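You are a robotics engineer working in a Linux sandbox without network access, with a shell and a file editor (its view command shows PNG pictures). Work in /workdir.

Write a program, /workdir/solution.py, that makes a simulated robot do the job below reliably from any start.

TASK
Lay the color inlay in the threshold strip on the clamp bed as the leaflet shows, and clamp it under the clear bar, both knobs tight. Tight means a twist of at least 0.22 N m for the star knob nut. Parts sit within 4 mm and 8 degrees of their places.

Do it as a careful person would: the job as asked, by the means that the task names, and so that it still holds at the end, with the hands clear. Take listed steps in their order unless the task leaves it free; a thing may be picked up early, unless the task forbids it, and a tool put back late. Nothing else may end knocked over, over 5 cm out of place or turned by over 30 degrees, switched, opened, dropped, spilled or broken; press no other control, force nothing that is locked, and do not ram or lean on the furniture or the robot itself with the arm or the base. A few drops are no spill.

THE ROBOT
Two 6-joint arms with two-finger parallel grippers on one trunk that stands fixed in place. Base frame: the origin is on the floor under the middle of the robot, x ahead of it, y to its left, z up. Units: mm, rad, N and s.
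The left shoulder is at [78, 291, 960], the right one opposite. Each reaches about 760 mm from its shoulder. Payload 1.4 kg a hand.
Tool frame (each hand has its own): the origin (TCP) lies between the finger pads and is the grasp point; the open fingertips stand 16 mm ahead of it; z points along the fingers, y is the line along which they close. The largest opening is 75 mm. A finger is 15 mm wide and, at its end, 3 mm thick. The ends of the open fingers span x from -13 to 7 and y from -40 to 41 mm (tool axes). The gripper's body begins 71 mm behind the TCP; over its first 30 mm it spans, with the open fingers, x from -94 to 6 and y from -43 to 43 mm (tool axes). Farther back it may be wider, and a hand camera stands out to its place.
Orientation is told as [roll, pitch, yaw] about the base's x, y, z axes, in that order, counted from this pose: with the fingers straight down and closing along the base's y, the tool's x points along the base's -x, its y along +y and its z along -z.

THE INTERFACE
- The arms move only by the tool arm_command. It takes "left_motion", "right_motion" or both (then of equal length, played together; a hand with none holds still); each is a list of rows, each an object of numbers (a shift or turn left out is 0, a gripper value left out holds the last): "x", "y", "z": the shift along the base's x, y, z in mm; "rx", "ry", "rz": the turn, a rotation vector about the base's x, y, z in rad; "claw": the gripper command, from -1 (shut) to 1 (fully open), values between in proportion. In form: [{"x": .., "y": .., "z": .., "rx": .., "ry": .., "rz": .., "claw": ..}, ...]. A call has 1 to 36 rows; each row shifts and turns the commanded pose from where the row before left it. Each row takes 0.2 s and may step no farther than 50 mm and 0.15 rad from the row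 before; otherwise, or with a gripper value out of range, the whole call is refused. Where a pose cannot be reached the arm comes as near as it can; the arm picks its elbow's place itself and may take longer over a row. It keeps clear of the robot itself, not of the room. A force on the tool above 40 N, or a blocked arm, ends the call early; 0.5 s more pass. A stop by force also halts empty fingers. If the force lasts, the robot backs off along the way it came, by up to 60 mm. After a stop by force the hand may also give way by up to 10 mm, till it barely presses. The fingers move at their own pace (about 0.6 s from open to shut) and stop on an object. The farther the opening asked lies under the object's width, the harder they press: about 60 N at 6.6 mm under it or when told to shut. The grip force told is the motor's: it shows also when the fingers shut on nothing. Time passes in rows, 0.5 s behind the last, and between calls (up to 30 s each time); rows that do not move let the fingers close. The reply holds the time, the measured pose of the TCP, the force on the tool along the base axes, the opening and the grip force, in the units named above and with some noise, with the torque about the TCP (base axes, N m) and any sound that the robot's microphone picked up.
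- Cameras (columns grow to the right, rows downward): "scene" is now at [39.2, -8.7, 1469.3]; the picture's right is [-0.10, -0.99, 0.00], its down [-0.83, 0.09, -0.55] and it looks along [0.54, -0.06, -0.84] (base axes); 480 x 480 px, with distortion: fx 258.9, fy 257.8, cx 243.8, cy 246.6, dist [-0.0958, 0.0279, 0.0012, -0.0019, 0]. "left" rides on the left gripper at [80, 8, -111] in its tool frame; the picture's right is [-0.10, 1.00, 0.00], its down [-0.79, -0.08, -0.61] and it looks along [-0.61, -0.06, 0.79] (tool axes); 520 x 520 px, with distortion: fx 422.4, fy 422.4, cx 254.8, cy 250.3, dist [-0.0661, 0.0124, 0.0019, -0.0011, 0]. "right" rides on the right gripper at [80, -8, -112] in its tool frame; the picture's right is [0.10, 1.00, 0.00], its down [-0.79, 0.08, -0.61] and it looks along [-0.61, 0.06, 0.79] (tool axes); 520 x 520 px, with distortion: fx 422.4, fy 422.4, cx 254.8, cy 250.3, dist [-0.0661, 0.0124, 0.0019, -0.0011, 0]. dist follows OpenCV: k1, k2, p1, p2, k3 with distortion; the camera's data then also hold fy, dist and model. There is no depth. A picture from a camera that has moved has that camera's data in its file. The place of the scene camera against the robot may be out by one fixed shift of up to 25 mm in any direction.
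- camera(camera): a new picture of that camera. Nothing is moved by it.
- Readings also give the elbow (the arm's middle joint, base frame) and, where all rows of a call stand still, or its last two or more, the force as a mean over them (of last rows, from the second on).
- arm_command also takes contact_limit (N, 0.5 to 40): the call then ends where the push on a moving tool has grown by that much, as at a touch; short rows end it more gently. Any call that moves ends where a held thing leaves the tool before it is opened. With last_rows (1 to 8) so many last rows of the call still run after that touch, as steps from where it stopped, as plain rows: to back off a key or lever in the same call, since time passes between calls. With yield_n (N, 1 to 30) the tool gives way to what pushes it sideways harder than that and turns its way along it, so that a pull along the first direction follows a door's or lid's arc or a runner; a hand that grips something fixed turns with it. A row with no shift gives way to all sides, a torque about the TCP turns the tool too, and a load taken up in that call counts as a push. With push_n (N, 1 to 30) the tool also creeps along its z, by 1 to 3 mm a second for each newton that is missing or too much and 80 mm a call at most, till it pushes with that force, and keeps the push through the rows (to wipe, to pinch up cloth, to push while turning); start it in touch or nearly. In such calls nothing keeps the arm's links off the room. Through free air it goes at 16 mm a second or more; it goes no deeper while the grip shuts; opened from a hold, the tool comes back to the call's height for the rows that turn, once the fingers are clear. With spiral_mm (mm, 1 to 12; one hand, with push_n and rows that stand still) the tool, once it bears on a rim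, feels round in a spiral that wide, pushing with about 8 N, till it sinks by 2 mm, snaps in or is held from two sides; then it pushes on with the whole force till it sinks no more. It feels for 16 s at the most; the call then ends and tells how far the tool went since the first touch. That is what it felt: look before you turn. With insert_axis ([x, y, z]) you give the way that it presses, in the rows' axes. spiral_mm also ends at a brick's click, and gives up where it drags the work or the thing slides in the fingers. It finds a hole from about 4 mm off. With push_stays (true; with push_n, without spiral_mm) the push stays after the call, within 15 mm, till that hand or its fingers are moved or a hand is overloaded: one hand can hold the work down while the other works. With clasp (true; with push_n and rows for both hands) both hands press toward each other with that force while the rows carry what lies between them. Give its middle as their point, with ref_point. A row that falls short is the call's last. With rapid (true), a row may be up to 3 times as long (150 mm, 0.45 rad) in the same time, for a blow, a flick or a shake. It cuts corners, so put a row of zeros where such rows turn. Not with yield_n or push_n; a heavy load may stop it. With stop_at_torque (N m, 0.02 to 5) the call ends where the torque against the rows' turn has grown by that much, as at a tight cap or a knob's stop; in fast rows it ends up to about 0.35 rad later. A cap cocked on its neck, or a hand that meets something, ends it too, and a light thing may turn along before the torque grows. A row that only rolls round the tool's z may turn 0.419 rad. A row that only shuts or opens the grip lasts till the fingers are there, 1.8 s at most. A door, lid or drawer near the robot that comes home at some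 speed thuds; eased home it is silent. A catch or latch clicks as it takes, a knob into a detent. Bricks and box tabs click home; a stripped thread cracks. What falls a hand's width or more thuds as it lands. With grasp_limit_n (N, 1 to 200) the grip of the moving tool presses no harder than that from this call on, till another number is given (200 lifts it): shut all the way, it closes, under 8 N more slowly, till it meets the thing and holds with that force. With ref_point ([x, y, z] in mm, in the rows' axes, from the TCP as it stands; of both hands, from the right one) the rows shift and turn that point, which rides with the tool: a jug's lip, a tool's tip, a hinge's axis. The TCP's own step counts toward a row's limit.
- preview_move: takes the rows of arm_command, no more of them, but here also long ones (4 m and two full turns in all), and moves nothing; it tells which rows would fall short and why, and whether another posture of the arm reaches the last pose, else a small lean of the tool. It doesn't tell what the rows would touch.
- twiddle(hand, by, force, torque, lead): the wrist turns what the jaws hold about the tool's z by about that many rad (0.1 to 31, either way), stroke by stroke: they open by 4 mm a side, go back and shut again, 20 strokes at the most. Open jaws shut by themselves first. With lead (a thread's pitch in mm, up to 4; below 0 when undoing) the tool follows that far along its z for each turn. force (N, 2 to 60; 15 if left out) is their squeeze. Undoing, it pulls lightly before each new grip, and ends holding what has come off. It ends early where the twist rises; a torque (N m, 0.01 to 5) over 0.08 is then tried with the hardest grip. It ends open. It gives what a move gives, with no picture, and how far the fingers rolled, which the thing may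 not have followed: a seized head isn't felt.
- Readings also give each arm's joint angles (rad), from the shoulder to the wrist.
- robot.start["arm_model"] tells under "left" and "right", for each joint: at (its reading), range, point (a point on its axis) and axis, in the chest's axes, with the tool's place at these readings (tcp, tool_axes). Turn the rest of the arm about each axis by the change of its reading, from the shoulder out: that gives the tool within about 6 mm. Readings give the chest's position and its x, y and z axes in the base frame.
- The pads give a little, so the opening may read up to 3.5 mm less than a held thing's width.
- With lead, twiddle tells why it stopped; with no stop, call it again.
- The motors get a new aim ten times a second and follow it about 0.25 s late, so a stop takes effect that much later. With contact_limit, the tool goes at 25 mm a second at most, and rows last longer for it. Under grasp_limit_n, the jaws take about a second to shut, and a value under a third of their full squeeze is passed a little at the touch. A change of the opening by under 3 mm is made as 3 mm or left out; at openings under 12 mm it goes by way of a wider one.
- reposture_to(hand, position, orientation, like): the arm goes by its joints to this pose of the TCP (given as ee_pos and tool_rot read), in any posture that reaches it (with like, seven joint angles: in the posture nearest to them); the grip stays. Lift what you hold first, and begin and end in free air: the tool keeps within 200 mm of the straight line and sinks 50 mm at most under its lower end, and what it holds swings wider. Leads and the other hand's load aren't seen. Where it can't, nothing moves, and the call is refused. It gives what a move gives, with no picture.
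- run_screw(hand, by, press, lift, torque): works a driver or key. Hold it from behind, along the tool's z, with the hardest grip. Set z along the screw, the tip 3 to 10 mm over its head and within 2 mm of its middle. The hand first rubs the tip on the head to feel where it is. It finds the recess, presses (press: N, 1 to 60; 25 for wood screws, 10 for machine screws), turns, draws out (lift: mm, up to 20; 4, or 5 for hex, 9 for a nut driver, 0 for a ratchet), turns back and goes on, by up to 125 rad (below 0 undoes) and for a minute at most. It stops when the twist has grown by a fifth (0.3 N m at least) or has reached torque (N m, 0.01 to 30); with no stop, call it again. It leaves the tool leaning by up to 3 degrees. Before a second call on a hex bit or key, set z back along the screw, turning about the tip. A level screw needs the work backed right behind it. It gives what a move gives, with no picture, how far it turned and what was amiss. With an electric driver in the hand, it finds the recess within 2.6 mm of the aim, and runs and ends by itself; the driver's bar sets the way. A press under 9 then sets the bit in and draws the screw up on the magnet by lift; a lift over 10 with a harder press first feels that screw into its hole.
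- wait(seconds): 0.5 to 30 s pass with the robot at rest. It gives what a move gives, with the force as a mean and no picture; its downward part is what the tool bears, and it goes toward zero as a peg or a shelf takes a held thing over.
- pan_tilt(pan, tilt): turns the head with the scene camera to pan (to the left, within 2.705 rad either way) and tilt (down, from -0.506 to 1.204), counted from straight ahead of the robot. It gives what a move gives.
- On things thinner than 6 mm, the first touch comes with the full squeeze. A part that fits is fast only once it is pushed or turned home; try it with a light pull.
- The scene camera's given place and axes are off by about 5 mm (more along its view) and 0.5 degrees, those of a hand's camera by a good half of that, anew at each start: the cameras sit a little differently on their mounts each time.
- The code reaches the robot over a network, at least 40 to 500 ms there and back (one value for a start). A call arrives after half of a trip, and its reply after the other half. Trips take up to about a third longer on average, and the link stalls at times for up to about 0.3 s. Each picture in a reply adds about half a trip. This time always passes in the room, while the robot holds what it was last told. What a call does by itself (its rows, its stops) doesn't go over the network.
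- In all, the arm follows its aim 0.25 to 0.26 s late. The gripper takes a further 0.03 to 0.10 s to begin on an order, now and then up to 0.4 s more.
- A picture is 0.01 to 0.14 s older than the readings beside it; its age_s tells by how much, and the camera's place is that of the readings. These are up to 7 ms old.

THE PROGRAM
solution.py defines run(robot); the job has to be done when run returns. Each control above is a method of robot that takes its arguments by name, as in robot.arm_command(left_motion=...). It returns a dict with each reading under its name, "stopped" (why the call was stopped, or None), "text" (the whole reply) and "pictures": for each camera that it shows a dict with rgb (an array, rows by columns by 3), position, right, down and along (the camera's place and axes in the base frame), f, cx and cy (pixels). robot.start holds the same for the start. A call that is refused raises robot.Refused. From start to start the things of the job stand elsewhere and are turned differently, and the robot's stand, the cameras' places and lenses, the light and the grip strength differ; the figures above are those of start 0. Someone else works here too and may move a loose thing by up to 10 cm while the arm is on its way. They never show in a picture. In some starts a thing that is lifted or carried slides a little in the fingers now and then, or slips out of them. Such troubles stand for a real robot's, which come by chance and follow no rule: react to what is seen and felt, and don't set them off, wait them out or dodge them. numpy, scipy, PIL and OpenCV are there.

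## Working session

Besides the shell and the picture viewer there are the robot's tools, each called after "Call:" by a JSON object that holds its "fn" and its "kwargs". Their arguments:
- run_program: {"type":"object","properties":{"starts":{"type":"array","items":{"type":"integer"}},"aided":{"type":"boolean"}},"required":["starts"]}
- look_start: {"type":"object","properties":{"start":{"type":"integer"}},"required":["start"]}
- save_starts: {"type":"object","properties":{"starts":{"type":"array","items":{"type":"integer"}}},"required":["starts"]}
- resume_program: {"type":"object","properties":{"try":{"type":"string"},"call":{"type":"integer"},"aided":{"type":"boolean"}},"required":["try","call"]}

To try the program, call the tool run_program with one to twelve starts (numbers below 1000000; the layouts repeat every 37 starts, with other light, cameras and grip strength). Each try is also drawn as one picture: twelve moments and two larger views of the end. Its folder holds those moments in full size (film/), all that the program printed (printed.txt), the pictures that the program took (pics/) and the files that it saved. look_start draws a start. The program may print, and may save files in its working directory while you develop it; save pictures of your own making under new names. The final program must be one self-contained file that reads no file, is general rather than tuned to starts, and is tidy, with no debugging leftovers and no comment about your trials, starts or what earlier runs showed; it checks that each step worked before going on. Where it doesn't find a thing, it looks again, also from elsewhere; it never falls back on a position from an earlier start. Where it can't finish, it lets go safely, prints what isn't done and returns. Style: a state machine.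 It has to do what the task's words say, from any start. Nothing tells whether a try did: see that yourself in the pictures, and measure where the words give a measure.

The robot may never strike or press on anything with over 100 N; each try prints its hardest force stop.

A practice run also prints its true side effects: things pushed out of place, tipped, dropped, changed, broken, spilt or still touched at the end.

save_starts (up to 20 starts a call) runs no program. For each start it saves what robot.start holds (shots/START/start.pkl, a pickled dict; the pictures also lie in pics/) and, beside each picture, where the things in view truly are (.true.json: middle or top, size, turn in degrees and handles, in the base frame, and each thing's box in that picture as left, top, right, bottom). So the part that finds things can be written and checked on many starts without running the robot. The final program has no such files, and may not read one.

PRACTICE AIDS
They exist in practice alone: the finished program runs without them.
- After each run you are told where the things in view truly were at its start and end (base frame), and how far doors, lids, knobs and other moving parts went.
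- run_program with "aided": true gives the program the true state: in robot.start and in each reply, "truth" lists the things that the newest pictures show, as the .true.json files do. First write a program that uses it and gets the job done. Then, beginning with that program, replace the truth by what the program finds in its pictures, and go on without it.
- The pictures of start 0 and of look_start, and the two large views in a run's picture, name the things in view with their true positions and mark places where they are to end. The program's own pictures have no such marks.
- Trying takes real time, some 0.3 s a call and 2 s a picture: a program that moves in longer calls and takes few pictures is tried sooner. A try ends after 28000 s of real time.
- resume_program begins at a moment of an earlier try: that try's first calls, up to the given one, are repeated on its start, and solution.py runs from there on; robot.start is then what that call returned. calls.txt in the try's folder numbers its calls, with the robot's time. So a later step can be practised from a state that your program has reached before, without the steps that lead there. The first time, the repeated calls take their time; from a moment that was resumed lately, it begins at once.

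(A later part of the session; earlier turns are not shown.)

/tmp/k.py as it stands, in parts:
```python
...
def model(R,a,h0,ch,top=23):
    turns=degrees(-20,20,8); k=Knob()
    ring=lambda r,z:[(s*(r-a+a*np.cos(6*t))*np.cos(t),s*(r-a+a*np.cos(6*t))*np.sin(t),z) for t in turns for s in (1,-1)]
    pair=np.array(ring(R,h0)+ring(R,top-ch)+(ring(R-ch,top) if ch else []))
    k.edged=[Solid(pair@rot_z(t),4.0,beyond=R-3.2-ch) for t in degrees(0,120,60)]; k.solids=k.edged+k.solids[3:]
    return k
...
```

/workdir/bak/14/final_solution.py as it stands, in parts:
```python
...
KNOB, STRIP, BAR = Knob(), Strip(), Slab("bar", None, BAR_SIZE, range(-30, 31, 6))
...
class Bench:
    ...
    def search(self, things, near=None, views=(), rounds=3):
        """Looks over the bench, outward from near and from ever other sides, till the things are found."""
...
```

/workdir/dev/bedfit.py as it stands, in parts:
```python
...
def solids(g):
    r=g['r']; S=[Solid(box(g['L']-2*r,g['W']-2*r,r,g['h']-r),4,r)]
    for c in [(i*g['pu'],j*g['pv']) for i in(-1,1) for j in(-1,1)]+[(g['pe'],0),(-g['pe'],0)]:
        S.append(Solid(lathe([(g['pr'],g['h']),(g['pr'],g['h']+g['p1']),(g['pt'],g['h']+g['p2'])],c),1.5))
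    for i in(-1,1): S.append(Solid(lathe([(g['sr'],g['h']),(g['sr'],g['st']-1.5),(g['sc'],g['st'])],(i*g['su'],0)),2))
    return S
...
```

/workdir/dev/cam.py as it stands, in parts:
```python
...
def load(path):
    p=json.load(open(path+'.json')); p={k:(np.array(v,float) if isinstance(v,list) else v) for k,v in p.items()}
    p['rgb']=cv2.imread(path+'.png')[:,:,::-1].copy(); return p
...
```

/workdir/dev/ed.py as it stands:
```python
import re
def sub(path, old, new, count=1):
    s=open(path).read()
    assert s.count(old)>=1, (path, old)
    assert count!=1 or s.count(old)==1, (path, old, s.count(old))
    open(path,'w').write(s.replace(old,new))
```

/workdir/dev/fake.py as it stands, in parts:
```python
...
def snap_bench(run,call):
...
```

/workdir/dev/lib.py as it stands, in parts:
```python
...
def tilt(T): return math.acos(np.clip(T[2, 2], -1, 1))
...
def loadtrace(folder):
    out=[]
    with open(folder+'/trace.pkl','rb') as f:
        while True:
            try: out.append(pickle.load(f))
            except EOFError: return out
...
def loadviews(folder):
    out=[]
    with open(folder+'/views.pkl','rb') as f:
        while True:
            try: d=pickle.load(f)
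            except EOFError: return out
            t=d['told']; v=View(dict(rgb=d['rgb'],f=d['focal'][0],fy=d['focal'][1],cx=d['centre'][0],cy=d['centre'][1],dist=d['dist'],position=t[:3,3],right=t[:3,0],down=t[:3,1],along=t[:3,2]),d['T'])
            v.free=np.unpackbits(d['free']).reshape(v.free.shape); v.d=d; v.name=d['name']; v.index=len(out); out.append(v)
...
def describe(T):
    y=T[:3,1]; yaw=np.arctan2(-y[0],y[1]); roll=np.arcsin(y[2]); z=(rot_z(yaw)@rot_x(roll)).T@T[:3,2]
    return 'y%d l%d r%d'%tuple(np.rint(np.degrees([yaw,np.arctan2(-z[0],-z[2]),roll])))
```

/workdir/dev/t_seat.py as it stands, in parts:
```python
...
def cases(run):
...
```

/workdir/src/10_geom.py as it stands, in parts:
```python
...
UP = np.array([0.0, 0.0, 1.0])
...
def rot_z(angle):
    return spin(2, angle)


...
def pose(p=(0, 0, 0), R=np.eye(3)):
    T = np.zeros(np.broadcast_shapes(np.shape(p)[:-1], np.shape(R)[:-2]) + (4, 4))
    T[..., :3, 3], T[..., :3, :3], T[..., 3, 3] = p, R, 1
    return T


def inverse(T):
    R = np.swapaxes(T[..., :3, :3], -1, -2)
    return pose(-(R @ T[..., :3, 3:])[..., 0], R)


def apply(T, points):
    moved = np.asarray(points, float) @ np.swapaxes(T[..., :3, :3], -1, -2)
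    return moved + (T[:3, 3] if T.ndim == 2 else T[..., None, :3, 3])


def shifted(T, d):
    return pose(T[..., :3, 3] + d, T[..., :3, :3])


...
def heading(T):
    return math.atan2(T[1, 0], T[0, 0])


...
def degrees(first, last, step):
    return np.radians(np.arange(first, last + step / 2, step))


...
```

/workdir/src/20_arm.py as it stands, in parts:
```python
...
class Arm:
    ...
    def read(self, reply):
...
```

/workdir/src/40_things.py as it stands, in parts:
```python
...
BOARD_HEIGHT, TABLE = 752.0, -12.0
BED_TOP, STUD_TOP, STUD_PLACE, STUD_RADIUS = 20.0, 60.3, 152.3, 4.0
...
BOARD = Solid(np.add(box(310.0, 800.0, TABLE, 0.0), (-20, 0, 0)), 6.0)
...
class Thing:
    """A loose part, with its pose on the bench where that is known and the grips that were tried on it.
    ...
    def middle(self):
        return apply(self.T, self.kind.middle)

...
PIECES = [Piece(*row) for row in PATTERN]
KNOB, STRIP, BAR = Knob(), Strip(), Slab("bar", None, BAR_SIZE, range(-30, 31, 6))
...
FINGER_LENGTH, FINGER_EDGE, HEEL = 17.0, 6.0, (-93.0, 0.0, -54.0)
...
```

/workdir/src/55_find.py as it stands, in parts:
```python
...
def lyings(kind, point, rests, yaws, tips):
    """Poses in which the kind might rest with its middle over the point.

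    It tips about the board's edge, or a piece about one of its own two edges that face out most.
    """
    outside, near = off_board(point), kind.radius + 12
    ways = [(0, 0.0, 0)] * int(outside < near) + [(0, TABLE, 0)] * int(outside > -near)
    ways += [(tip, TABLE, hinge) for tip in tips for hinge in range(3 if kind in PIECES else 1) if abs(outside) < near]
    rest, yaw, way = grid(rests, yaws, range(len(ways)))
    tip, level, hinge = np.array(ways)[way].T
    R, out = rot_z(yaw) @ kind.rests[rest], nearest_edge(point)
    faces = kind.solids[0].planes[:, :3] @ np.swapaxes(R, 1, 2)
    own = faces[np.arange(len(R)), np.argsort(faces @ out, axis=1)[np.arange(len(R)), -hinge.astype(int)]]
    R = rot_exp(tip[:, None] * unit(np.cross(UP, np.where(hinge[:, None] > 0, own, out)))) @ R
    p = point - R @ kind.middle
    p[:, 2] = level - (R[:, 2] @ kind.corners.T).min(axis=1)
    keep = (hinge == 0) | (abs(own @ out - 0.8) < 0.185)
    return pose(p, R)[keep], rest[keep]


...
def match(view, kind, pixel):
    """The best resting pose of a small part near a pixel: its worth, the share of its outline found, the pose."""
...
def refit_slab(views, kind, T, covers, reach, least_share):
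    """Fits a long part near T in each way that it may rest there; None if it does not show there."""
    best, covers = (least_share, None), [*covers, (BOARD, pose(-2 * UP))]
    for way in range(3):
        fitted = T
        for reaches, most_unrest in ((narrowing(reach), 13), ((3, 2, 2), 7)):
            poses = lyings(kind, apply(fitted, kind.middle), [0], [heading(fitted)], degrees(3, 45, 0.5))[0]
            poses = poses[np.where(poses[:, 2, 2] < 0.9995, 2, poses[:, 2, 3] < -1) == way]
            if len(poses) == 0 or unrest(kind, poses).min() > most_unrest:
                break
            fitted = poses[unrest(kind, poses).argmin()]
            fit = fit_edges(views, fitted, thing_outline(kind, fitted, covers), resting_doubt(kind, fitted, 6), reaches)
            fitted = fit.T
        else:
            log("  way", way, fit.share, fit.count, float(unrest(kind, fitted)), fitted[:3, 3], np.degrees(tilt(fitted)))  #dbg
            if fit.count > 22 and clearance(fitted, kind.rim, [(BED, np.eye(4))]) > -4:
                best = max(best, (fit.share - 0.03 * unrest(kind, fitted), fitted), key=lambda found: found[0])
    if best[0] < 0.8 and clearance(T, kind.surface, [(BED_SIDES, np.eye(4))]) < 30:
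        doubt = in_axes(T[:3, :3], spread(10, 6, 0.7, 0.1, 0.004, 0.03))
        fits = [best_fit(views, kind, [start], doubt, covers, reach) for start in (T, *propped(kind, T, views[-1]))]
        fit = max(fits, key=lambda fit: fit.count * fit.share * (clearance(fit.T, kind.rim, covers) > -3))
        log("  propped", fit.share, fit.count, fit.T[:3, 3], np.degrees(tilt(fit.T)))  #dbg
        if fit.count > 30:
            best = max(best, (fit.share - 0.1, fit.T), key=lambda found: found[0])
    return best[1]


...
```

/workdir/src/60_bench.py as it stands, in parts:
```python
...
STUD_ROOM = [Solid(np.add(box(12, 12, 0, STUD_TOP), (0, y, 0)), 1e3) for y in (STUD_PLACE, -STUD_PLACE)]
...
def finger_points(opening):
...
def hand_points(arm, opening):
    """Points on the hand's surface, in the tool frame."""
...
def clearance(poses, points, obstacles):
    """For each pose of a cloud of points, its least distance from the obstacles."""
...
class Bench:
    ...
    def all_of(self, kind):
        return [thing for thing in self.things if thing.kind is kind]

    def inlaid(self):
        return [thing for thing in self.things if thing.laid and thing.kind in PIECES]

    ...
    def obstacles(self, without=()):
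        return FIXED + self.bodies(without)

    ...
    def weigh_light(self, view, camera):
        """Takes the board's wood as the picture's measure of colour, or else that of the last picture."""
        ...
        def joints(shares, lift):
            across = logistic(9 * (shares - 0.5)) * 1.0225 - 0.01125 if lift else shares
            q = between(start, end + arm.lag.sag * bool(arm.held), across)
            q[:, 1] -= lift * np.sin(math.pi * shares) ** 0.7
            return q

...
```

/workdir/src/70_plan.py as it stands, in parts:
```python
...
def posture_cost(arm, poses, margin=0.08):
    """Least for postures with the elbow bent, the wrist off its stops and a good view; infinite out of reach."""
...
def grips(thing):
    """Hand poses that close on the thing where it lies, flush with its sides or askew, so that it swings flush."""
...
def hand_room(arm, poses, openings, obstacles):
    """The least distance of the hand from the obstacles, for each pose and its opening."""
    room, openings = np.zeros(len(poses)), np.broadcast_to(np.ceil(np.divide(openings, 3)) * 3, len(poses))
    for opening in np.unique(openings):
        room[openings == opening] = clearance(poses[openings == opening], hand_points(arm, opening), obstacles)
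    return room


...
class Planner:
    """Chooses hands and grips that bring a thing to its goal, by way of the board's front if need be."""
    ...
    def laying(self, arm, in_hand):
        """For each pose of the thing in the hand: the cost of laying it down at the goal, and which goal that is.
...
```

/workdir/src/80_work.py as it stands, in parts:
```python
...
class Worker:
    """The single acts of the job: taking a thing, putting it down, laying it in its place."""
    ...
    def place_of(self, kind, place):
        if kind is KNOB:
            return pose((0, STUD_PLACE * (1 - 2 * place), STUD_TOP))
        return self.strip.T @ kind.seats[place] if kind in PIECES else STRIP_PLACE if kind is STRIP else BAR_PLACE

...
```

```bash
cd /workdir && cat > /tmp/t1.py <<'E'
exec(open('dev/fake.py').read())
QUIET[0]=False
for call in (615,764,786):
    b=snap_bench('052_start36',call)
    w=Worker(b)
    th=[t for t in b.all_of(PIECES[4]) if abs(t.middle[1])<100][0]
    goal=w.place_of(PIECES[4],0)
    P=Planner(b,th,goal)
    up=Thing(th.kind); up.T=np.eye(4); o=grips(up)
    use=o.fit_to_lay&(o.cost<0.4)
    ih=inverse(o.T[use])@o.swung[use]
    print('call',call,[ (t.kind.name,round(t.gap,1)) for t in b.inlaid()])
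    for arm in b.arms:
        poses=P.goals[:,None]@inverse(ih)
        rows={}
        c=P.laying(arm,ih)[0]
        for g in range(len(P.goals)):
            pc=posture_cost(arm,poses[g],0.1); pc2=posture_cost(arm,poses[g],0.04)
            upok=arm.model.joints(shifted(poses[g],45*UP),0.07)[1]
            heel=apply(inverse(ih),[HEEL])[:,0,2]
            room=hand_room(arm,poses[g],35.6,b.obstacles([th,*b.inlaid()]))
            bodies=[(t.kind.solids[0],t.T) for t in b.inlaid()]
            room2=hand_room(arm,poses[g],35.6,bodies)
            q=arm.model.joints(poses[g])[0]
            for k in range(len(ih)):
                d=describe(poses[g,k])
                if d not in rows and np.isfinite(pc2[k]) :
                    rows[d]=1; print(arm.name,d,'post %.1f %.1f up %d heel %.1f room %.1f %.1f total %.1f'%(pc[k],pc2[k],upok[k],heel[k],room[k],room2[k],c[k]),np.round(q[k],2).tolist())
E
python3 /tmp/t1.py
```

```text
call 615 [('black piece', np.float64(0.1)), ('pink piece', np.float64(0.5)), ('green piece', np.float64(0.1)), ('brown piece', np.float64(1.1)), ('black piece', np.float64(0.5)), ('pink piece', np.float64(0.1)), ('green piece', np.float64(0.5)), ('brown piece', np.float64(0.5))]
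left y-90 l-54 r0 post 3.5 3.5 up 1 heel 127.7 room 2.8 3.2 total 3.7 [0.37, 1.11, 1.0, 0.51, 0.71, -1.0]
left y-90 l-48 r0 post 3.3 3.3 up 1 heel 126.9 room 2.8 3.2 total 3.7 [0.39, 1.15, 0.87, 0.67, 0.81, -1.03]
left y-90 l-42 r0 post 6.6 6.6 up 0 heel 124.9 room 2.9 3.2 total inf [0.42, 1.24, 0.64, 0.86, 0.91, -1.05]
left y90 l24 r0 post inf 5.6 up 0 heel 35.5 room 2.8 3.2 total inf [0.37, 1.28, 0.61, 1.03, 1.18, 1.97]
left y90 l30 r0 post inf 2.1 up 1 heel 24.1 room 2.8 3.2 total inf [0.35, 1.21, 0.81, 0.86, 1.08, 1.96]
left y90 l36 r0 post inf 1.3 up 1 heel 12.4 room 2.8 3.2 total inf [0.34, 1.19, 0.91, 0.74, 0.98, 1.97]
left y90 l42 r0 post inf 1.3 up 0 heel 0.7 room -2.3 2.4 total inf [0.34, 1.19, 0.97, 0.62, 0.88, 2.01]
right y-90 l30 r0 post inf 8.6 up 0 heel 24.1 room 2.8 3.2 total inf [0.32, 1.39, 0.43, 1.19, 1.04, 1.86]
right y-90 l36 r0 post 6.7 6.7 up 0 heel 12.4 room 2.8 3.2 total inf [0.3, 1.37, 0.54, 1.07, 0.94, 1.86]
right y-90 l42 r0 post 5.6 5.6 up 1 heel 0.7 room -2.3 0.6 total inf [0.3, 1.37, 0.61, 0.95, 0.85, 1.89]
right y-90 l48 r0 post 4.3 4.3 up 1 heel -10.9 room -4.2 -4.1 total inf [0.29, 1.36, 0.7, 0.83, 0.75, 1.91]
right y90 l-54 r0 post 6.0 6.0 up 1 heel 127.7 room -2.7 2.8 total inf [0.33, 1.25, 0.73, 0.78, 0.66, -1.11]
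right y90 l-48 r0 post 8.1 8.1 up 0 heel 126.9 room -3.2 3.2 total inf [0.36, 1.29, 0.59, 0.94, 0.76, -1.14]
right y90 l-42 r0 post inf 10.4 up 0 heel 124.9 room 2.8 3.2 total inf [0.38, 1.34, 0.43, 1.1, 0.86, -1.15]
call 764 [('black piece', np.float64(0.1)), ('pink piece', np.float64(0.5)), ('green piece', np.float64(0.1)), ('brown piece', np.float64(1.1)), ('black piece', np.float64(0.5)), ('pink piece', np.float64(0.1)), ('green piece', np.float64(0.5)), ('brown piece', np.float64(0.5))]
left y-90 l-54 r0 post 3.5 3.5 up 1 heel 127.7 room 2.9 3.2 total 3.7 [0.37, 1.1, 1.01, 0.51, 0.71, -1.0]
left y-90 l-48 r0 post 3.3 3.3 up 1 heel 126.9 room 2.8 3.2 total 3.7 [0.39, 1.14, 0.87, 0.67, 0.81, -1.03]
left y-90 l-42 r0 post 6.6 6.6 up 0 heel 124.9 room 2.9 3.2 total inf [0.42, 1.23, 0.64, 0.86, 0.91, -1.04]
left y90 l24 r0 post inf 5.5 up 0 heel 35.5 room 2.9 3.2 total inf [0.37, 1.28, 0.61, 1.03, 1.18, 1.96]
left y90 l30 r0 post inf 2.0 up 1 heel 24.1 room 2.9 3.2 total inf [0.35, 1.21, 0.81, 0.87, 1.08, 1.96]
left y90 l36 r0 post inf 1.3 up 1 heel 12.4 room 2.9 3.2 total inf [0.34, 1.18, 0.92, 0.74, 0.98, 1.97]
left y90 l42 r0 post inf 1.3 up 0 heel 0.7 room -2.3 2.4 total inf [0.34, 1.19, 0.98, 0.62, 0.88, 2.0]
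right y-90 l30 r0 post inf 8.5 up 0 heel 24.1 room 2.9 3.2 total inf [0.32, 1.39, 0.43, 1.2, 1.04, 1.86]
right y-90 l36 r0 post 6.6 6.6 up 0 heel 12.4 room 2.9 3.2 total inf [0.3, 1.36, 0.55, 1.07, 0.94, 1.86]
right y-90 l42 r0 post 5.5 5.5 up 1 heel 0.7 room -2.3 0.6 total inf [0.3, 1.36, 0.62, 0.95, 0.85, 1.89]
right y-90 l48 r0 post 4.2 4.2 up 1 heel -10.9 room -4.2 -4.1 total inf [0.28, 1.36, 0.7, 0.83, 0.75, 1.91]
right y90 l-54 r0 post 6.0 6.0 up 1 heel 127.7 room -3.2 2.8 total inf [0.33, 1.24, 0.74, 0.79, 0.66, -1.12]
right y90 l-48 r0 post 8.0 8.0 up 0 heel 126.9 room -3.2 3.2 total inf [0.35, 1.29, 0.59, 0.94, 0.76, -1.14]
right y90 l-42 r0 post inf 10.5 up 0 heel 124.9 room 2.9 3.2 total inf [0.38, 1.34, 0.42, 1.1, 0.86, -1.15]
call 786 [('black piece', np.float64(0.1)), ('pink piece', np.float64(0.5)), ('green piece', np.float64(0.1)), ('brown piece', np.float64(1.1)), ('black piece', np.float64(0.5)), ('pink piece', np.float64(0.1)), ('green piece', np.float64(0.5)), ('brown piece', np.float64(0.5))]
left y-90 l-54 r0 post 3.5 3.5 up 1 heel 127.7 room 2.9 3.2 total 3.7 [0.37, 1.1, 1.01, 0.52, 0.71, -1.0]
left y-90 l-48 r0 post 3.3 3.3 up 1 heel 126.9 room 2.8 3.2 total 3.7 [0.39, 1.14, 0.87, 0.67, 0.81, -1.03]
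left y-90 l-42 r0 post 6.5 6.5 up 0 heel 124.9 room 2.9 3.2 total inf [0.42, 1.23, 0.65, 0.86, 0.91, -1.04]
left y90 l24 r0 post inf 5.6 up 0 heel 35.5 room 2.9 3.2 total inf [0.37, 1.28, 0.61, 1.03, 1.18, 1.97]
left y90 l30 r0 post inf 2.1 up 1 heel 24.1 room 2.9 3.2 total inf [0.35, 1.21, 0.81, 0.87, 1.08, 1.96]
left y90 l36 r0 post inf 1.3 up 1 heel 12.4 room 2.9 3.2 total inf [0.34, 1.18, 0.91, 0.74, 0.98, 1.97]
left y90 l42 r0 post inf 1.3 up 0 heel 0.7 room -2.3 2.4 total inf [0.34, 1.19, 0.97, 0.62, 0.88, 2.01]
right y-90 l30 r0 post inf 8.5 up 0 heel 24.1 room 2.9 3.2 total inf [0.32, 1.39, 0.43, 1.2, 1.04, 1.86]
right y-90 l36 r0 post 6.6 6.6 up 0 heel 12.4 room 2.9 3.2 total inf [0.3, 1.36, 0.55, 1.07, 0.94, 1.86]
right y-90 l42 r0 post 5.5 5.5 up 1 heel 0.7 room -2.3 0.6 total inf [0.3, 1.36, 0.62, 0.95, 0.85, 1.89]
right y-90 l48 r0 post 4.2 4.2 up 1 heel -10.9 room -4.2 -4.1 total inf [0.28, 1.36, 0.7, 0.83, 0.75, 1.91]
right y90 l-54 r0 post 6.0 6.0 up 1 heel 127.7 room -3.2 2.8 total inf [0.33, 1.24, 0.74, 0.79, 0.66, -1.12]
right y90 l-48 r0 post 8.0 8.0 up 0 heel 126.9 room -3.2 3.2 total inf [0.35, 1.29, 0.59, 0.94, 0.76, -1.14]
right y90 l-42 r0 post inf 10.5 up 0 heel 124.9 room 2.9 3.2 total inf [0.38, 1.34, 0.42, 1.1, 0.86, -1.15]
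```

```bash
cd /workdir && cat > /tmp/t2.py <<'E'
exec(open('dev/fake.py').read())
QUIET[0]=False
b=snap_bench('052_start36',689)
arm=b.arms[0]
tr=loadtrace('runs/052_start36')
print('mount',arm.mount[:3,3],arm.told_mount[:3,3])
stud=np.array([0,STUD_PLACE,STUD_TOP])
pts=hand_points(arm,29.2); nf=len(finger_points(29.2))
for d in tr:
    if d['name']=='left' and (690<=d['call']<=750 or 470<=d['call']<=540):
        T=d['tool']
        if T[2,3]<62 and abs(T[1,3])<40:
            cam=apply(inverse(T@arm.mount),stud); tl=apply(inverse(T),stud)
            print(d['call'],T[:3,3],describe(T),'stud in cam',cam,'in tool',tl,'room',np.round(clearance(T[None],pts[nf:],[(s,np.eye(4)) for s in STUD_ROOM]),1),'F',d['F'])
E
python3 /tmp/t2.py
```

```text
mount [  83.4    7.8 -117.9] [  80.2    8.  -112.3]
470 [-128.9    7.1   22.1] y-46 l-48 r0 stud in cam [195.3  16.4 116.5] in tool [-19.6 193.7 -35.5] room [60.] F [ 0.8  0.3 -0.1]
471 [-127.7    6.8   23.8] y-45 l-49 r0 stud in cam [194.5  14.5 116.4] in tool [-17.9 193.1 -34.4] room [60.] F [ 0.3 -0.1 -1.6]
472 [-129.9    7.6   19.8] y-46 l-48 r0 stud in cam [195.8  18.4 116.7] in tool [-21.4 194.1 -36.6] room [60.] F [-1.   0.4 -0.3]
473 [-129.     6.7   20.4] y-46 l-48 r0 stud in cam [195.5  18.1 115.4] in tool [-20.3 193.9 -37.5] room [60.] F [ 0.3 -0.3 -0.1]
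474 [-129.     6.7   20.3] y-46 l-48 r0 stud in cam [195.5  18.2 115.4] in tool [-20.3 193.9 -37.5] room [60.] F [-0.6 -0.2  0.2]
475 [-128.     6.9   50.7] y-46 l-49 r0 stud in cam [192.5 -12.1 117.4] in tool [  2.6 193.2 -17.5] room [60.] F [ 2.  -4.  -1.8]
481 [ 1.  15.5 58.8] y-89 l-49 r4 stud in cam [ -6.6 -12.1   8. ] in tool [  88.8    1.6 -104.1] room [0.1] F [-2.6  0.   0.8]
482 [ 1.7 15.4 58.2] y-89 l-49 r4 stud in cam [ -7.1 -11.4   7.9] in tool [  88.3    1.1 -104.6] room [0.] F [-0.7 -0.2  4.8]
486 [ 1.7 15.6 59.7] y-89 l-49 r4 stud in cam [ -7.2 -12.    8.2] in tool [  88.6    1.1 -104.1] room [0.2] F [0.3 0.7 0.6]
487 [ 1.9 15.8 60. ] y-89 l-50 r4 stud in cam [ -7.1 -11.8   8.3] in tool [  88.3    1.1 -104.1] room [0.4] F [1.3 0.4 1.8]
488 [ 2.1 15.7 60. ] y-89 l-50 r4 stud in cam [ -7.2 -11.5   8.2] in tool [  88.2    1.  -104.3] room [0.3] F [ 2.5 -1.5  1.7]
489 [ 1.2 16.  59. ] y-89 l-50 r4 stud in cam [ -6.3 -11.    8.4] in tool [  87.6    1.8 -104.5] room [0.5] F [-2.6  0.3  2.5]
490 [ 3.3 16.4 57.9] y-88 l-49 r4 stud in cam [ -6.9 -10.3   8.8] in tool [  86.9    1.2 -104.6] room [1.] F [-0.7 -0.5  7.1]
494 [-0.8 16.4 59. ] y-88 l-50 r4 stud in cam [ -2.9 -11.    8.7] in tool [  87.1    5.3 -104.3] room [0.9] F [-1.4  0.8  1.7]
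495 [-1.2 16.4 58.8] y-88 l-50 r3 stud in cam [ -2.7 -11.2   8.8] in tool [  87.2    5.5 -104.1] room [1.] F [-1.2  2.2  1.9]
496 [-1.  16.6 58.6] y-88 l-50 r3 stud in cam [ -2.8 -11.    8.9] in tool [  86.9    5.3 -104.1] room [1.2] F [-3.3  1.2  3. ]
497 [-0.4 16.  59.6] y-88 l-50 r4 stud in cam [ -3.8 -11.4   8.4] in tool [  87.7    4.4 -104.3] room [0.6] F [-3.6  1.6  2.3]
498 [ 0.4 16.4 58. ] y-88 l-50 r4 stud in cam [ -3.8 -10.    8.7] in tool [  86.4    4.2 -104.9] room [1.] F [-0.2 -0.3  7.5]
501 [ 2.3 16.2 61.8] y-89 l-50 r4 stud in cam [ -7.6 -12.    8.8] in tool [  88.3    0.6 -103.6] room [0.8] F [-1.3  0.   0.6]
503 [ 2.7 16.7 61.4] y-89 l-50 r4 stud in cam [ -7.5 -11.8   9.3] in tool [  87.8    0.7 -103.3] room [1.3] F [0.6 0.  3.9]
504 [ 3.2 16.4 61.2] y-88 l-50 r4 stud in cam [ -7.6 -11.4   8.9] in tool [  87.7    0.6 -103.9] room [0.9] F [ 0.2 -0.4  5.3]
505 [ 3.7 16.3 61.1] y-88 l-50 r4 stud in cam [ -7.8 -11.2   8.8] in tool [  87.6    0.3 -104. ] room [0.9] F [ 0.8 -1.   5.2]
506 [ 4.1 16.2 61. ] y-88 l-50 r4 stud in cam [ -7.8 -11.1   8.7] in tool [  87.6    0.4 -104.2] room [0.8] F [0.1 0.3 5.8]
507 [ 4.3 17.1 59.1] y-88 l-50 r4 stud in cam [ -7.8 -10.    9.5] in tool [  86.3    0.3 -104.2] room [1.6] F [-2.2  1.4  6.9]
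508 [-3.2 17.9 60.2] y-88 l-50 r3 stud in cam [ -1.3 -12.4  10.2] in tool [  87.1    6.8 -102.2] room [2.1] F [ 0.1 -0.7 -0.3]
513 [-3.8 15.9 61.9] y-88 l-50 r3 stud in cam [ -0.8 -13.4   8.2] in tool [  89.1    7.6 -103.1] room [0.1] F [-0.1  0.3  0.1]
514 [-0.3 15.5 59.4] y-88 l-50 r4 stud in cam [ -3.6 -11.    7.9] in tool [  87.7    4.6 -104.9] room [0.1] F [-2.4  1.6  3.6]
515 [ 0.1 15.3 59.6] y-88 l-50 r4 stud in cam [ -3.8 -11.    7.7] in tool [  87.8    4.4 -105.1] room [-0.1] F [0.3 0.2 3.8]
516 [-0.3 15.6 59.4] y-88 l-50 r4 stud in cam [ -3.5 -10.8   8. ] in tool [  87.4    4.6 -105. ] room [0.2] F [-2.4  1.4  3. ]
517 [-0.2 15.5 59.4] y-88 l-50 r4 stud in cam [ -3.6 -10.8   7.9] in tool [  87.5    4.6 -105. ] room [0.1] F [-2.   0.7  4.3]
518 [ 1.  15.5 58.1] y-88 l-50 r4 stud in cam [-3.8 -9.9  7.8] in tool [  86.9    4.3 -105.6] room [0.1] F [0.7 0.2 8.3]
524 [ 0.3 18.9 58.9] y-88 l-50 r4 stud in cam [-4.  -9.8 11.3] in tool [  84.7    3.9 -103. ] room [3.5] F [ 0.  -0.1  3.7]
525 [ 1.  18.8 59.1] y-88 l-50 r4 stud in cam [-4.1 -9.9 11.2] in tool [  84.8    3.8 -103. ] room [3.4] F [-3.2  0.7  2.4]
526 [ 0.5 18.8 52.4] y-88 l-51 r3 stud in cam [-3.4 -2.2 10.9] in tool [  78.9    3.9 -107.9] room [2.9] F [-1.1  0.7  1.4]
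527 [ 0.7 18.6 56.7] y-88 l-50 r3 stud in cam [-4.1 -6.7 10.9] in tool [  82.5    3.5 -105.2] room [2.8] F [ 0.3 -0.5 -1. ]
528 [ 1.5 18.2 51.5] y-88 l-50 r4 stud in cam [-3.5 -1.5 10.2] in tool [  78.8    3.8 -108.9] room [2.3] F [-2.   2.   4.6]
529 [-2.6 19.6 51.5] y-89 l-50 r4 stud in cam [-0.7 -2.8 11.5] in tool [  78.7    6.6 -107. ] room [3.4] F [ 2.1  0.1 -0.3]
530 [-2.9 17.9 48.4] y-88 l-50 r-1 stud in cam [-0.9  0.5  9.7] in tool [  77.2    6.3 -110.5] room [1.7] F [-1.7  0.8  3.6]
531 [-0.6 22.3 48. ] y-88 l-50 r-1 stud in cam [-2.8  1.9 14.2] in tool [  73.6    4.  -107.8] room [5.8] F [-1.3 -0.3  2.5]
532 [-0.7 21.2 48.7] y-89 l-50 r-1 stud in cam [-3.1  1.5 13.1] in tool [  74.6    3.8 -108.4] room [4.7] F [-0.1 -0.8  1.5]
534 [ 0.1 20.7 49.8] y-89 l-51 r-1 stud in cam [-4.   1.1 12.8] in tool [  75.2    2.9 -108.4] room [4.6] F [ 2.3 -0.2  2.4]
535 [ 0.5 22.  49.3] y-88 l-50 r-1 stud in cam [-3.9  0.8 14. ] in tool [  74.7    3.  -107.3] room [5.5] F [ 5.1 -2.   0.5]
536 [ 0.2 21.7 48.8] y-88 l-50 r-1 stud in cam [-3.6  1.3 13.6] in tool [  74.5    3.3 -107.9] room [5.2] F [1.2 0.1 1.7]
695 [ 0.6 16.  60.6] y-90 l-50 r4 stud in cam [ -7.7 -11.3   8.6] in tool [  87.9    0.4 -104.2] room [0.6] F [-6.8  1.6  1.4]
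696 [ 1.2 16.  61.9] y-89 l-50 r4 stud in cam [ -7.7 -12.    8.5] in tool [  88.4    0.5 -103.8] room [0.5] F [0.8 0.1 0.4]
697 [ 1.7 15.7 61.1] y-89 l-50 r4 stud in cam [ -8.2 -11.6   8.3] in tool [  88.3    0.  -104.2] room [0.3] F [ 1.3 -0.3  2.3]
698 [ 0.5 15.8 61.3] y-90 l-50 r4 stud in cam [ -7.7 -11.6   8.3] in tool [  88.3    0.6 -104.2] room [0.3] F [0.4 0.2 1.3]
699 [ 1.3 16.6 59.3] y-89 l-50 r5 stud in cam [ -7.9 -10.6   9.2] in tool [  86.9    0.2 -104.1] room [1.2] F [-2.2  0.5  4.1]
703 [ 0.  14.6 61.4] y-89 l-51 r4 stud in cam [ -6.7 -10.7   7.1] in tool [  88.2    1.5 -105.7] room [-0.9] F [-0.2 -1.   2.4]
704 [ 2.3 14.  61.3] y-89 l-51 r4 stud in cam [ -7.2 -10.8   6.5] in tool [  88.7    1.1 -106.1] room [-1.5] F [ 0.5 -0.9  2.7]
705 [ 1.6 14.2 61.5] y-89 l-51 r4 stud in cam [ -7.1 -10.9   6.7] in tool [  88.7    1.2 -105.9] room [-1.3] F [-0.6 -0.2  0.6]
706 [ 0.8 15.3 60.3] y-89 l-50 r4 stud in cam [-6.8 -9.9  7.7] in tool [  87.2    1.3 -105.7] room [-0.2] F [-6.9  1.   1.4]
707 [ 3.1 15.4 58.8] y-88 l-50 r4 stud in cam [-7.2 -9.6  7.8] in tool [  86.9    0.8 -105.8] room [-0.] F [0.2 0.  6.4]
712 [-1.4 14.4 61.6] y-89 l-51 r3 stud in cam [ -4.4 -11.3   6.8] in tool [  88.7    3.9 -105.6] room [-1.1] F [-0.8  0.1  2.5]
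713 [-1.6 13.7 61.3] y-89 l-51 r3 stud in cam [ -4.1 -11.1   6.1] in tool [  88.9    4.2 -106.3] room [-1.8] F [-5.5  1.3  3.5]
714 [-0.1 14.7 61.4] y-89 l-51 r3 stud in cam [ -4.8 -10.8   7. ] in tool [  88.1    3.4 -105.7] room [-0.8] F [0.3 0.1 4.1]
715 [ 0.1 14.4 61.4] y-88 l-51 r3 stud in cam [ -4.7 -10.8   6.8] in tool [  88.2    3.5 -105.9] room [-1.1] F [-0.7  0.1  3.1]
716 [ 0.1 14.7 60.1] y-88 l-51 r4 stud in cam [ -4.2 -10.    7. ] in tool [  87.4    4.  -106.2] room [-0.8] F [-1.2 -0.4  6.5]
725 [ 3.  16.3 61.2] y-88 l-51 r4 stud in cam [-6.7 -9.4  8.7] in tool [  86.2    1.3 -105.3] room [0.8] F [-2.3  0.5  8.1]
734 [ 0.1 13.9 61.9] y-88 l-51 r4 stud in cam [-4.6 -9.9  6.2] in tool [  87.9    3.6 -106.9] room [-1.7] F [-0.9 -0.4  9.8]
743 [ 1.8 17.3 61.5] y-88 l-51 r4 stud in cam [-5.3 -9.2  9.6] in tool [  85.4    2.6 -104.6] room [1.7] F [-3.4  0.2  9.7]
```

```bash
cd /workdir && python3 - <<'E'
exec(open('dev/ed.py').read())
f='src/55_find.py'
sub(f,'''    It tips about the board's edge, or a piece about one of its own two edges that face out most.
''','''    It tips about the board's edge, or about one of its own edges that face out most.
''')
sub(f,'''    ways += [(tip, TABLE, hinge) for tip in tips for hinge in range(3 if kind in PIECES else 1) if abs(outside) < near]
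''','''    hinges = range(3 if kind in PIECES else 1 + kind.long)
    ways += [(tip, TABLE, hinge) for tip in tips for hinge in hinges if abs(outside) < near]
''')
sub(f,'''    keep = (hinge == 0) | (abs(own @ out - 0.8) < 0.185)
''','''    keep = (hinge == 0) | (abs(own @ out - 0.8) < 0.185) | kind.long
''')
sub(f,'''    """Fits a long part near T in each way that it may rest there; None if it does not show there."""
    best, covers = (least_share, None), [*covers, (BOARD, pose(-2 * UP))]
    for way in range(3):
''','''    """Fits a long part near T in each way that it may rest there; None if it does not show there.

    It lies on the board, on the table, tipped over the board's edge, or rolled onto a long edge of its own.
    """
    best, covers = (least_share, None), [*covers, (BOARD, pose(-2 * UP))]
    for way in range(4):
''')
sub(f,'''            poses = poses[np.where(poses[:, 2, 2] < 0.9995, 2, poses[:, 2, 3] < -1) == way]
''','''            poses = poses[np.where(poses[:, 2, 2] < 0.9995, 2 + (abs(poses[:, 2, 0]) < 1e-6), poses[:, 2, 3] < -1) == way]
''')
E
cat > /tmp/t3.py <<'E'
exec(open('dev/fake.py').read())
QUIET[0]=False
V=loadviews('runs/052_start30')
b=snap_bench('052_start30',525)
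bar=b.all_of(BAR)[0]; T0=bar.T; bar.T=None
for k in list(range(105,128)):
    b.weigh_light(V[k],V[k].name)
for ks in ([107],[108],[108,109],[108,109,110,111,112],[121,122]):
    print(ks)
    T=refit_slab([V[k] for k in ks],BAR,T0 if ks[0] in(107,121) else pose([165,12,0],rot_z(1.44)),b.covers(),12,0.4)
    print('=>',None if T is None else (apply(T,BAR.middle),np.degrees(heading(T)),np.degrees(tilt(T))))
E
python3 /tmp/t3.py
```

```text
[107]
  way 1 0.68 157 0.25 [174.7   7.4 -12.2] 0.05
  way 2 0.97 230 0.31 [168.9   9.9  -6. ] 9.85
  way 3 0.45 106 0.86 [167.3  15.   -6.4] 19.28
=> (array([170. ,   9.9,  -0.1]), np.float64(83.02305223628943), np.float64(9.846513255769118))
[108]
  way 1 0.36 64 0.0 [163.9   8.  -12. ] 0.0
  way 2 0.27 68 0.68 [169.7  10.5  -5.1] 8.77
  way 3 0.96 244 0.54 [168.6   9.8  -4.7] 23.33
=> (array([170.9,   9.5,   0.9]), np.float64(83.08800448870251), np.float64(23.333609209926877))
[108, 109]
  way 2 0.25 97 0.98 [169.9  10.4  -5.1] 9.11
  way 3 0.3 116 1.11 [161.9  12.3  -1.3] 40.24
=> None
[108, 109, 110, 111, 112]
  way 1 0.3 203 0.02 [164.7  10.2 -12. ] 0.02
  way 2 0.27 236 3.29 [170.8  10.3  -5.3] 11.41
  way 3 0.98 859 1.28 [169.9   9.9  -5.7] 23.0
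=> (array([172.2,   9.6,  -0.2]), np.float64(82.46751206924414), np.float64(22.996165949241707))
[121, 122]
  way 1 0.46 31 1.0 [169.9   6.8 -12. ] 0.0
  way 2 0.23 16 1.24 [169.5   9.9 -10.1] 2.92
  way 3 0.86 76 1.42 [169.2   8.8  -6.1] 22.47
=> (array([171.5,   8.5,  -0.6]), np.float64(82.97907752131155), np.float64(22.47475007650733))
```

```bash
cd /workdir && python3 - <<'E'
exec(open('dev/ed.py').read())
f='src/55_find.py'
sub(f,'''    for way in range(4):
''','''    rolls = math.asin(-TABLE / kind.size[1]) * np.linspace(1, 1.3, 13)
    for way, tips in enumerate(((), (), degrees(3, 45, 0.5), rolls)):
''')
sub(f,'''[heading(fitted)], degrees(3, 45, 0.5))[0]
            poses = poses[np.where(poses[:, 2, 2] < 0.9995, 2 + (abs(poses[:, 2, 0]) < 1e-6), poses[:, 2, 3] < -1) == way]
''','''[heading(fitted)], tips)[0]
            ends_level, on_table = abs(poses[:, 2, 0]) < 1e-6, poses[:, 2, 3] < -1
            poses = poses[np.where(poses[:, 2, 2] < 0.9995, 2 + ends_level, on_table) == way]
''')
E
python3 /tmp/t3.py; ls -d runs/04[689]_* runs/05* | tr '\n' ' '; nproc; free -g
```

```text
[107]
  way 1 0.68 157 0.25 [174.7   7.4 -12.2] 0.05
  way 2 0.97 230 0.31 [168.9   9.9  -6. ] 9.85
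  way 3 0.46 107 0.16 [166.7  15.1  -6. ] 20.57
=> (array([170. ,   9.9,  -0.1]), np.float64(83.02305223628943), np.float64(9.846513255769118))
[108]
  way 1 0.36 64 0.0 [163.9   8.  -12. ] 0.0
  way 2 0.27 68 0.68 [169.7  10.5  -5.1] 8.77
  way 3 0.96 244 0.54 [168.6   9.8  -4.7] 23.31
=> (array([171. ,   9.5,   0.8]), np.float64(83.0643038762968), np.float64(23.31203424149836))
[108, 109]
  way 2 0.25 97 0.98 [169.9  10.4  -5.1] 9.11
  way 3 0.41 160 3.19 [163.1  12.1  -4.4] 26.49
=> None
[108, 109, 110, 111, 112]
  way 1 0.3 203 0.02 [164.7  10.2 -12. ] 0.02
  way 2 0.27 236 3.29 [170.8  10.3  -5.3] 11.41
  way 3 0.97 858 1.19 [169.8   9.9  -5.7] 23.01
=> (array([172.1,   9.6,  -0.1]), np.float64(82.49334013456331), np.float64(23.0107824804473))
[121, 122]
  way 1 0.46 31 1.0 [169.9   6.8 -12. ] 0.0
  way 2 0.23 16 1.24 [169.5   9.9 -10.1] 2.92
  way 3 0.85 75 1.39 [169.1   8.8  -6.1] 22.5
=> (array([171.4,   8.5,  -0.6]), np.float64(83.00053647462204), np.float64(22.498184365733174))
runs/046_start158 runs/046_start38 runs/046_start39 runs/046_start40 runs/046_start43 runs/046_start48 runs/046_start51 runs/046_start52 runs/046_start53 runs/046_start54 runs/046_start55 runs/046_start62 runs/048_start111 runs/048_start56 runs/048_start57 runs/048_start58 runs/048_start59 runs/048_start60 runs/048_start63 runs/048_start78 runs/048_start79 runs/048_start82 runs/048_start83 runs/048_start87 runs/049_start118 runs/049_start120 runs/049_start123 runs/049_start148 runs/049_start61 runs/049_start75 runs/049_start76 runs/049_start77 runs/049_start80 runs/049_start83 runs/049_start94 runs/049_start99 runs/050_start157 runs/050_start89 runs/051_start27 runs/051_start28 runs/051_start29 runs/051_start30 runs/051_start31 runs/051_start32 runs/051_start33 runs/051_start34 runs/051_start35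 runs/051_start36 runs/052_start29 runs/052_start30 runs/052_start36 runs/052_start67 2
               total        used        free      shared  buff/cache   available
Mem:               3           0           3           0           0           3
Swap:              0           0           0
```

```bash
cd /workdir && python3 - <<'E'
exec(open('dev/ed.py').read())
f='src/55_find.py'
sub(f,'''    rolls = math.asin(-TABLE / kind.size[1]) * np.linspace(1, 1.3, 13)
    for way, tips in enumerate(((), (), degrees(3, 45, 0.5), rolls)):
''','''    for way, tips in enumerate(([], [], degrees(3, 45, 0.5), [1.1 * math.asin(-TABLE / kind.size[1])])):
''')
E
python3 /tmp/t3.py
cat > /tmp/t4.py <<'E'
# regression: old against new refit_slab on the survey views and on later views of the bar
exec(open('dev/fake.py').read())
import re
old={}; exec(open('bak/14/final_solution.py').read(),old)
def desc2(T): return None if T is None else (np.round(apply(T,BAR.middle),1).tolist(),round(np.degrees(heading(T))%180,1),round(np.degrees(tilt(T)),1))
for run in sys.argv[1:]:
    run=run.split('/')[-1]
    V=loadviews('runs/'+run)
    snaps=[]
    with open(f'runs/{run}/snaps.pkl','rb') as f:
        while True:
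            try: snaps.append(pickle.load(f))
            except EOFError: break
    txt=open(f'runs/{run}/dbg.txt').read().split('\n')
    # looks that were followed by a slab fit
    call=0; cases=[]; last=[]
    for i,l in enumerate(txt):
        m=re.match(r'STATE (\w+) (.*) call (\d+)',l)
        if m and int(m[3]) in [n for n,_ in snaps]: call=int(m[3]); step=m[2]
        m=re.match(r'look (\d+)',l)
        if m: last=(last if txt[i-1].startswith('look') else [])+[int(m[1])]
        if l.startswith('  way') and txt[i-1].startswith('look') and call:
            m=re.search(r'\[([^\]]*)\]',l); cases.append((call,last[-2:],'strip' in step))
    for call,ks,strip in cases:
        b=snap_bench(run,call); kind=STRIP if strip else BAR
        th=b.all_of(kind)[0]
        if th.T is None: continue
        for k in range(max(1,ks[0]-3),ks[-1]+1): b.weigh_light(V[k],V[k].name)
        vs=[V[k] for k in ks]; cov=b.covers([th])
        A=refit_slab(vs,kind,th.T,cov,14,0.45)
        B=old['refit_slab'](vs,old['STRIP' if strip else 'BAR'],th.T,cov,14,0.45)
        same=(A is None and B is None) or (A is not None and B is not None and abs(apply(A,kind.corners)-apply(B,kind.corners)).max()<1.0)
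        if not same: print(run,call,ks,kind.name,'new',desc2(A),'old',desc2(B),'before',desc2(th.T),flush=True)
    print(run,len(cases),'cases',flush=True)
E
(python3 /tmp/t4.py runs/046_* runs/052_* > /tmp/r1.txt 2>&1 &) ; python3 /tmp/t4.py runs/048_* runs/049_* > /tmp/r2.txt 2>&1; cat /tmp/r1.txt /tmp/r2.txt
```

```text
[107]
  way 1 0.68 157 0.25 [174.7   7.4 -12.2] 0.05
  way 2 0.97 230 0.31 [168.9   9.9  -6. ] 9.85
  way 3 0.47 111 0.33 [165.3  13.1  -5.4] 23.04
=> (array([170. ,   9.9,  -0.1]), np.float64(83.02305223628943), np.float64(9.846513255769118))
[108]
  way 1 0.36 64 0.0 [163.9   8.  -12. ] 0.0
  way 2 0.27 68 0.68 [169.7  10.5  -5.1] 8.77
  way 3 0.96 245 0.5 [169.3   9.8  -5.2] 23.07
=> (array([171.6,   9.5,   0.3]), np.float64(82.79012064676861), np.float64(23.07102213071963))
[108, 109]
  way 2 0.25 97 0.98 [169.9  10.4  -5.1] 9.11
  way 3 0.97 385 0.59 [169.2  10.3  -5.1] 23.09
=> (array([171.6,  10. ,   0.4]), np.float64(82.76658375547984), np.float64(23.094414059830584))
[108, 109, 110, 111, 112]
  way 1 0.3 203 0.02 [164.7  10.2 -12. ] 0.02
  way 2 0.27 236 3.29 [170.8  10.3  -5.3] 11.41
  way 3 0.98 862 0.55 [169.1  10.1  -5.1] 23.15
=> (array([171.5,   9.8,   0.4]), np.float64(82.78641710623279), np.float64(23.151532951431616))
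[121, 122]
  way 1 0.46 31 1.0 [169.9   6.8 -12. ] 0.0
  way 2 0.23 16 1.24 [169.5   9.9 -10.1] 2.92
  way 3 0.86 76 0.75 [168.3   9.   -5.5] 22.9
=> (array([170.6,   8.7,   0. ]), np.float64(83.28387593811344), np.float64(22.897538635675822))
046_start158 7 cases
046_start38 6 cases
046_start39 4 cases
046_start40 4 cases
046_start43 4 cases
046_start48 5 cases
046_start51 4 cases
046_start52 4 cases
046_start53 4 cases
046_start54 5 cases
046_start55 4 cases
046_start62 6 cases
052_start29 8 cases
052_start30 612 [121, 122] bar new ([170.6, 8.7, 0.1], np.float64(83.3), np.float64(22.9)) old None before ([171.4, 9.9, -6.0], np.float64(82.8), np.float64(0.0))
052_start30 641 [130, 131] bar new ([170.1, 8.9, 0.2], np.float64(83.4), np.float64(22.9)) old None before ([171.3, 9.6, -6.0], np.float64(82.8), np.float64(0.0))
052_start30 681 [142, 143] bar new ([170.0, 9.5, 0.4], np.float64(83.4), np.float64(23.0)) old None before ([171.4, 9.8, -6.0], np.float64(82.8), np.float64(0.0))
052_start30 709 [151, 152] bar new ([169.5, 9.5, 0.6], np.float64(83.5), np.float64(23.1)) old None before ([171.4, 10.3, -6.0], np.float64(82.9), np.float64(0.0))
052_start30 737 [160, 161] bar new ([170.1, 9.5, 0.5], np.float64(83.3), np.float64(23.0)) old None before ([171.5, 9.6, -6.0], np.float64(82.8), np.float64(0.0))
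052_start30 769 [170, 171] bar new ([169.3, 9.1, 0.5], np.float64(83.6), np.float64(23.3)) old None before ([171.4, 10.2, -6.0], np.float64(82.9), np.float64(0.0))
052_start30 807 [181, 182] bar new ([170.3, 9.5, 0.6], np.float64(83.2), np.float64(22.9)) old None before ([171.4, 9.7, -5.9], np.float64(82.8), np.float64(0.0))
052_start30 9 cases
052_start36 1 cases
052_start67 5 cases
048_start111 5 cases
048_start56 4 cases
048_start57 9 cases
048_start58 4 cases
048_start59 4 cases
048_start60 7 cases
048_start63 7 cases
048_start78 8 cases
048_start79 4 cases
048_start82 4 cases
048_start83 5 cases
048_start87 2 cases
049_start118 5 cases
049_start120 5 cases
049_start123 8 cases
049_start148 5 cases
049_start61 6 cases
049_start75 5 cases
049_start76 4 cases
049_start77 4 cases
049_start80 4 cases
049_start83 5 cases
049_start94 8 cases
049_start99 3 cases
```

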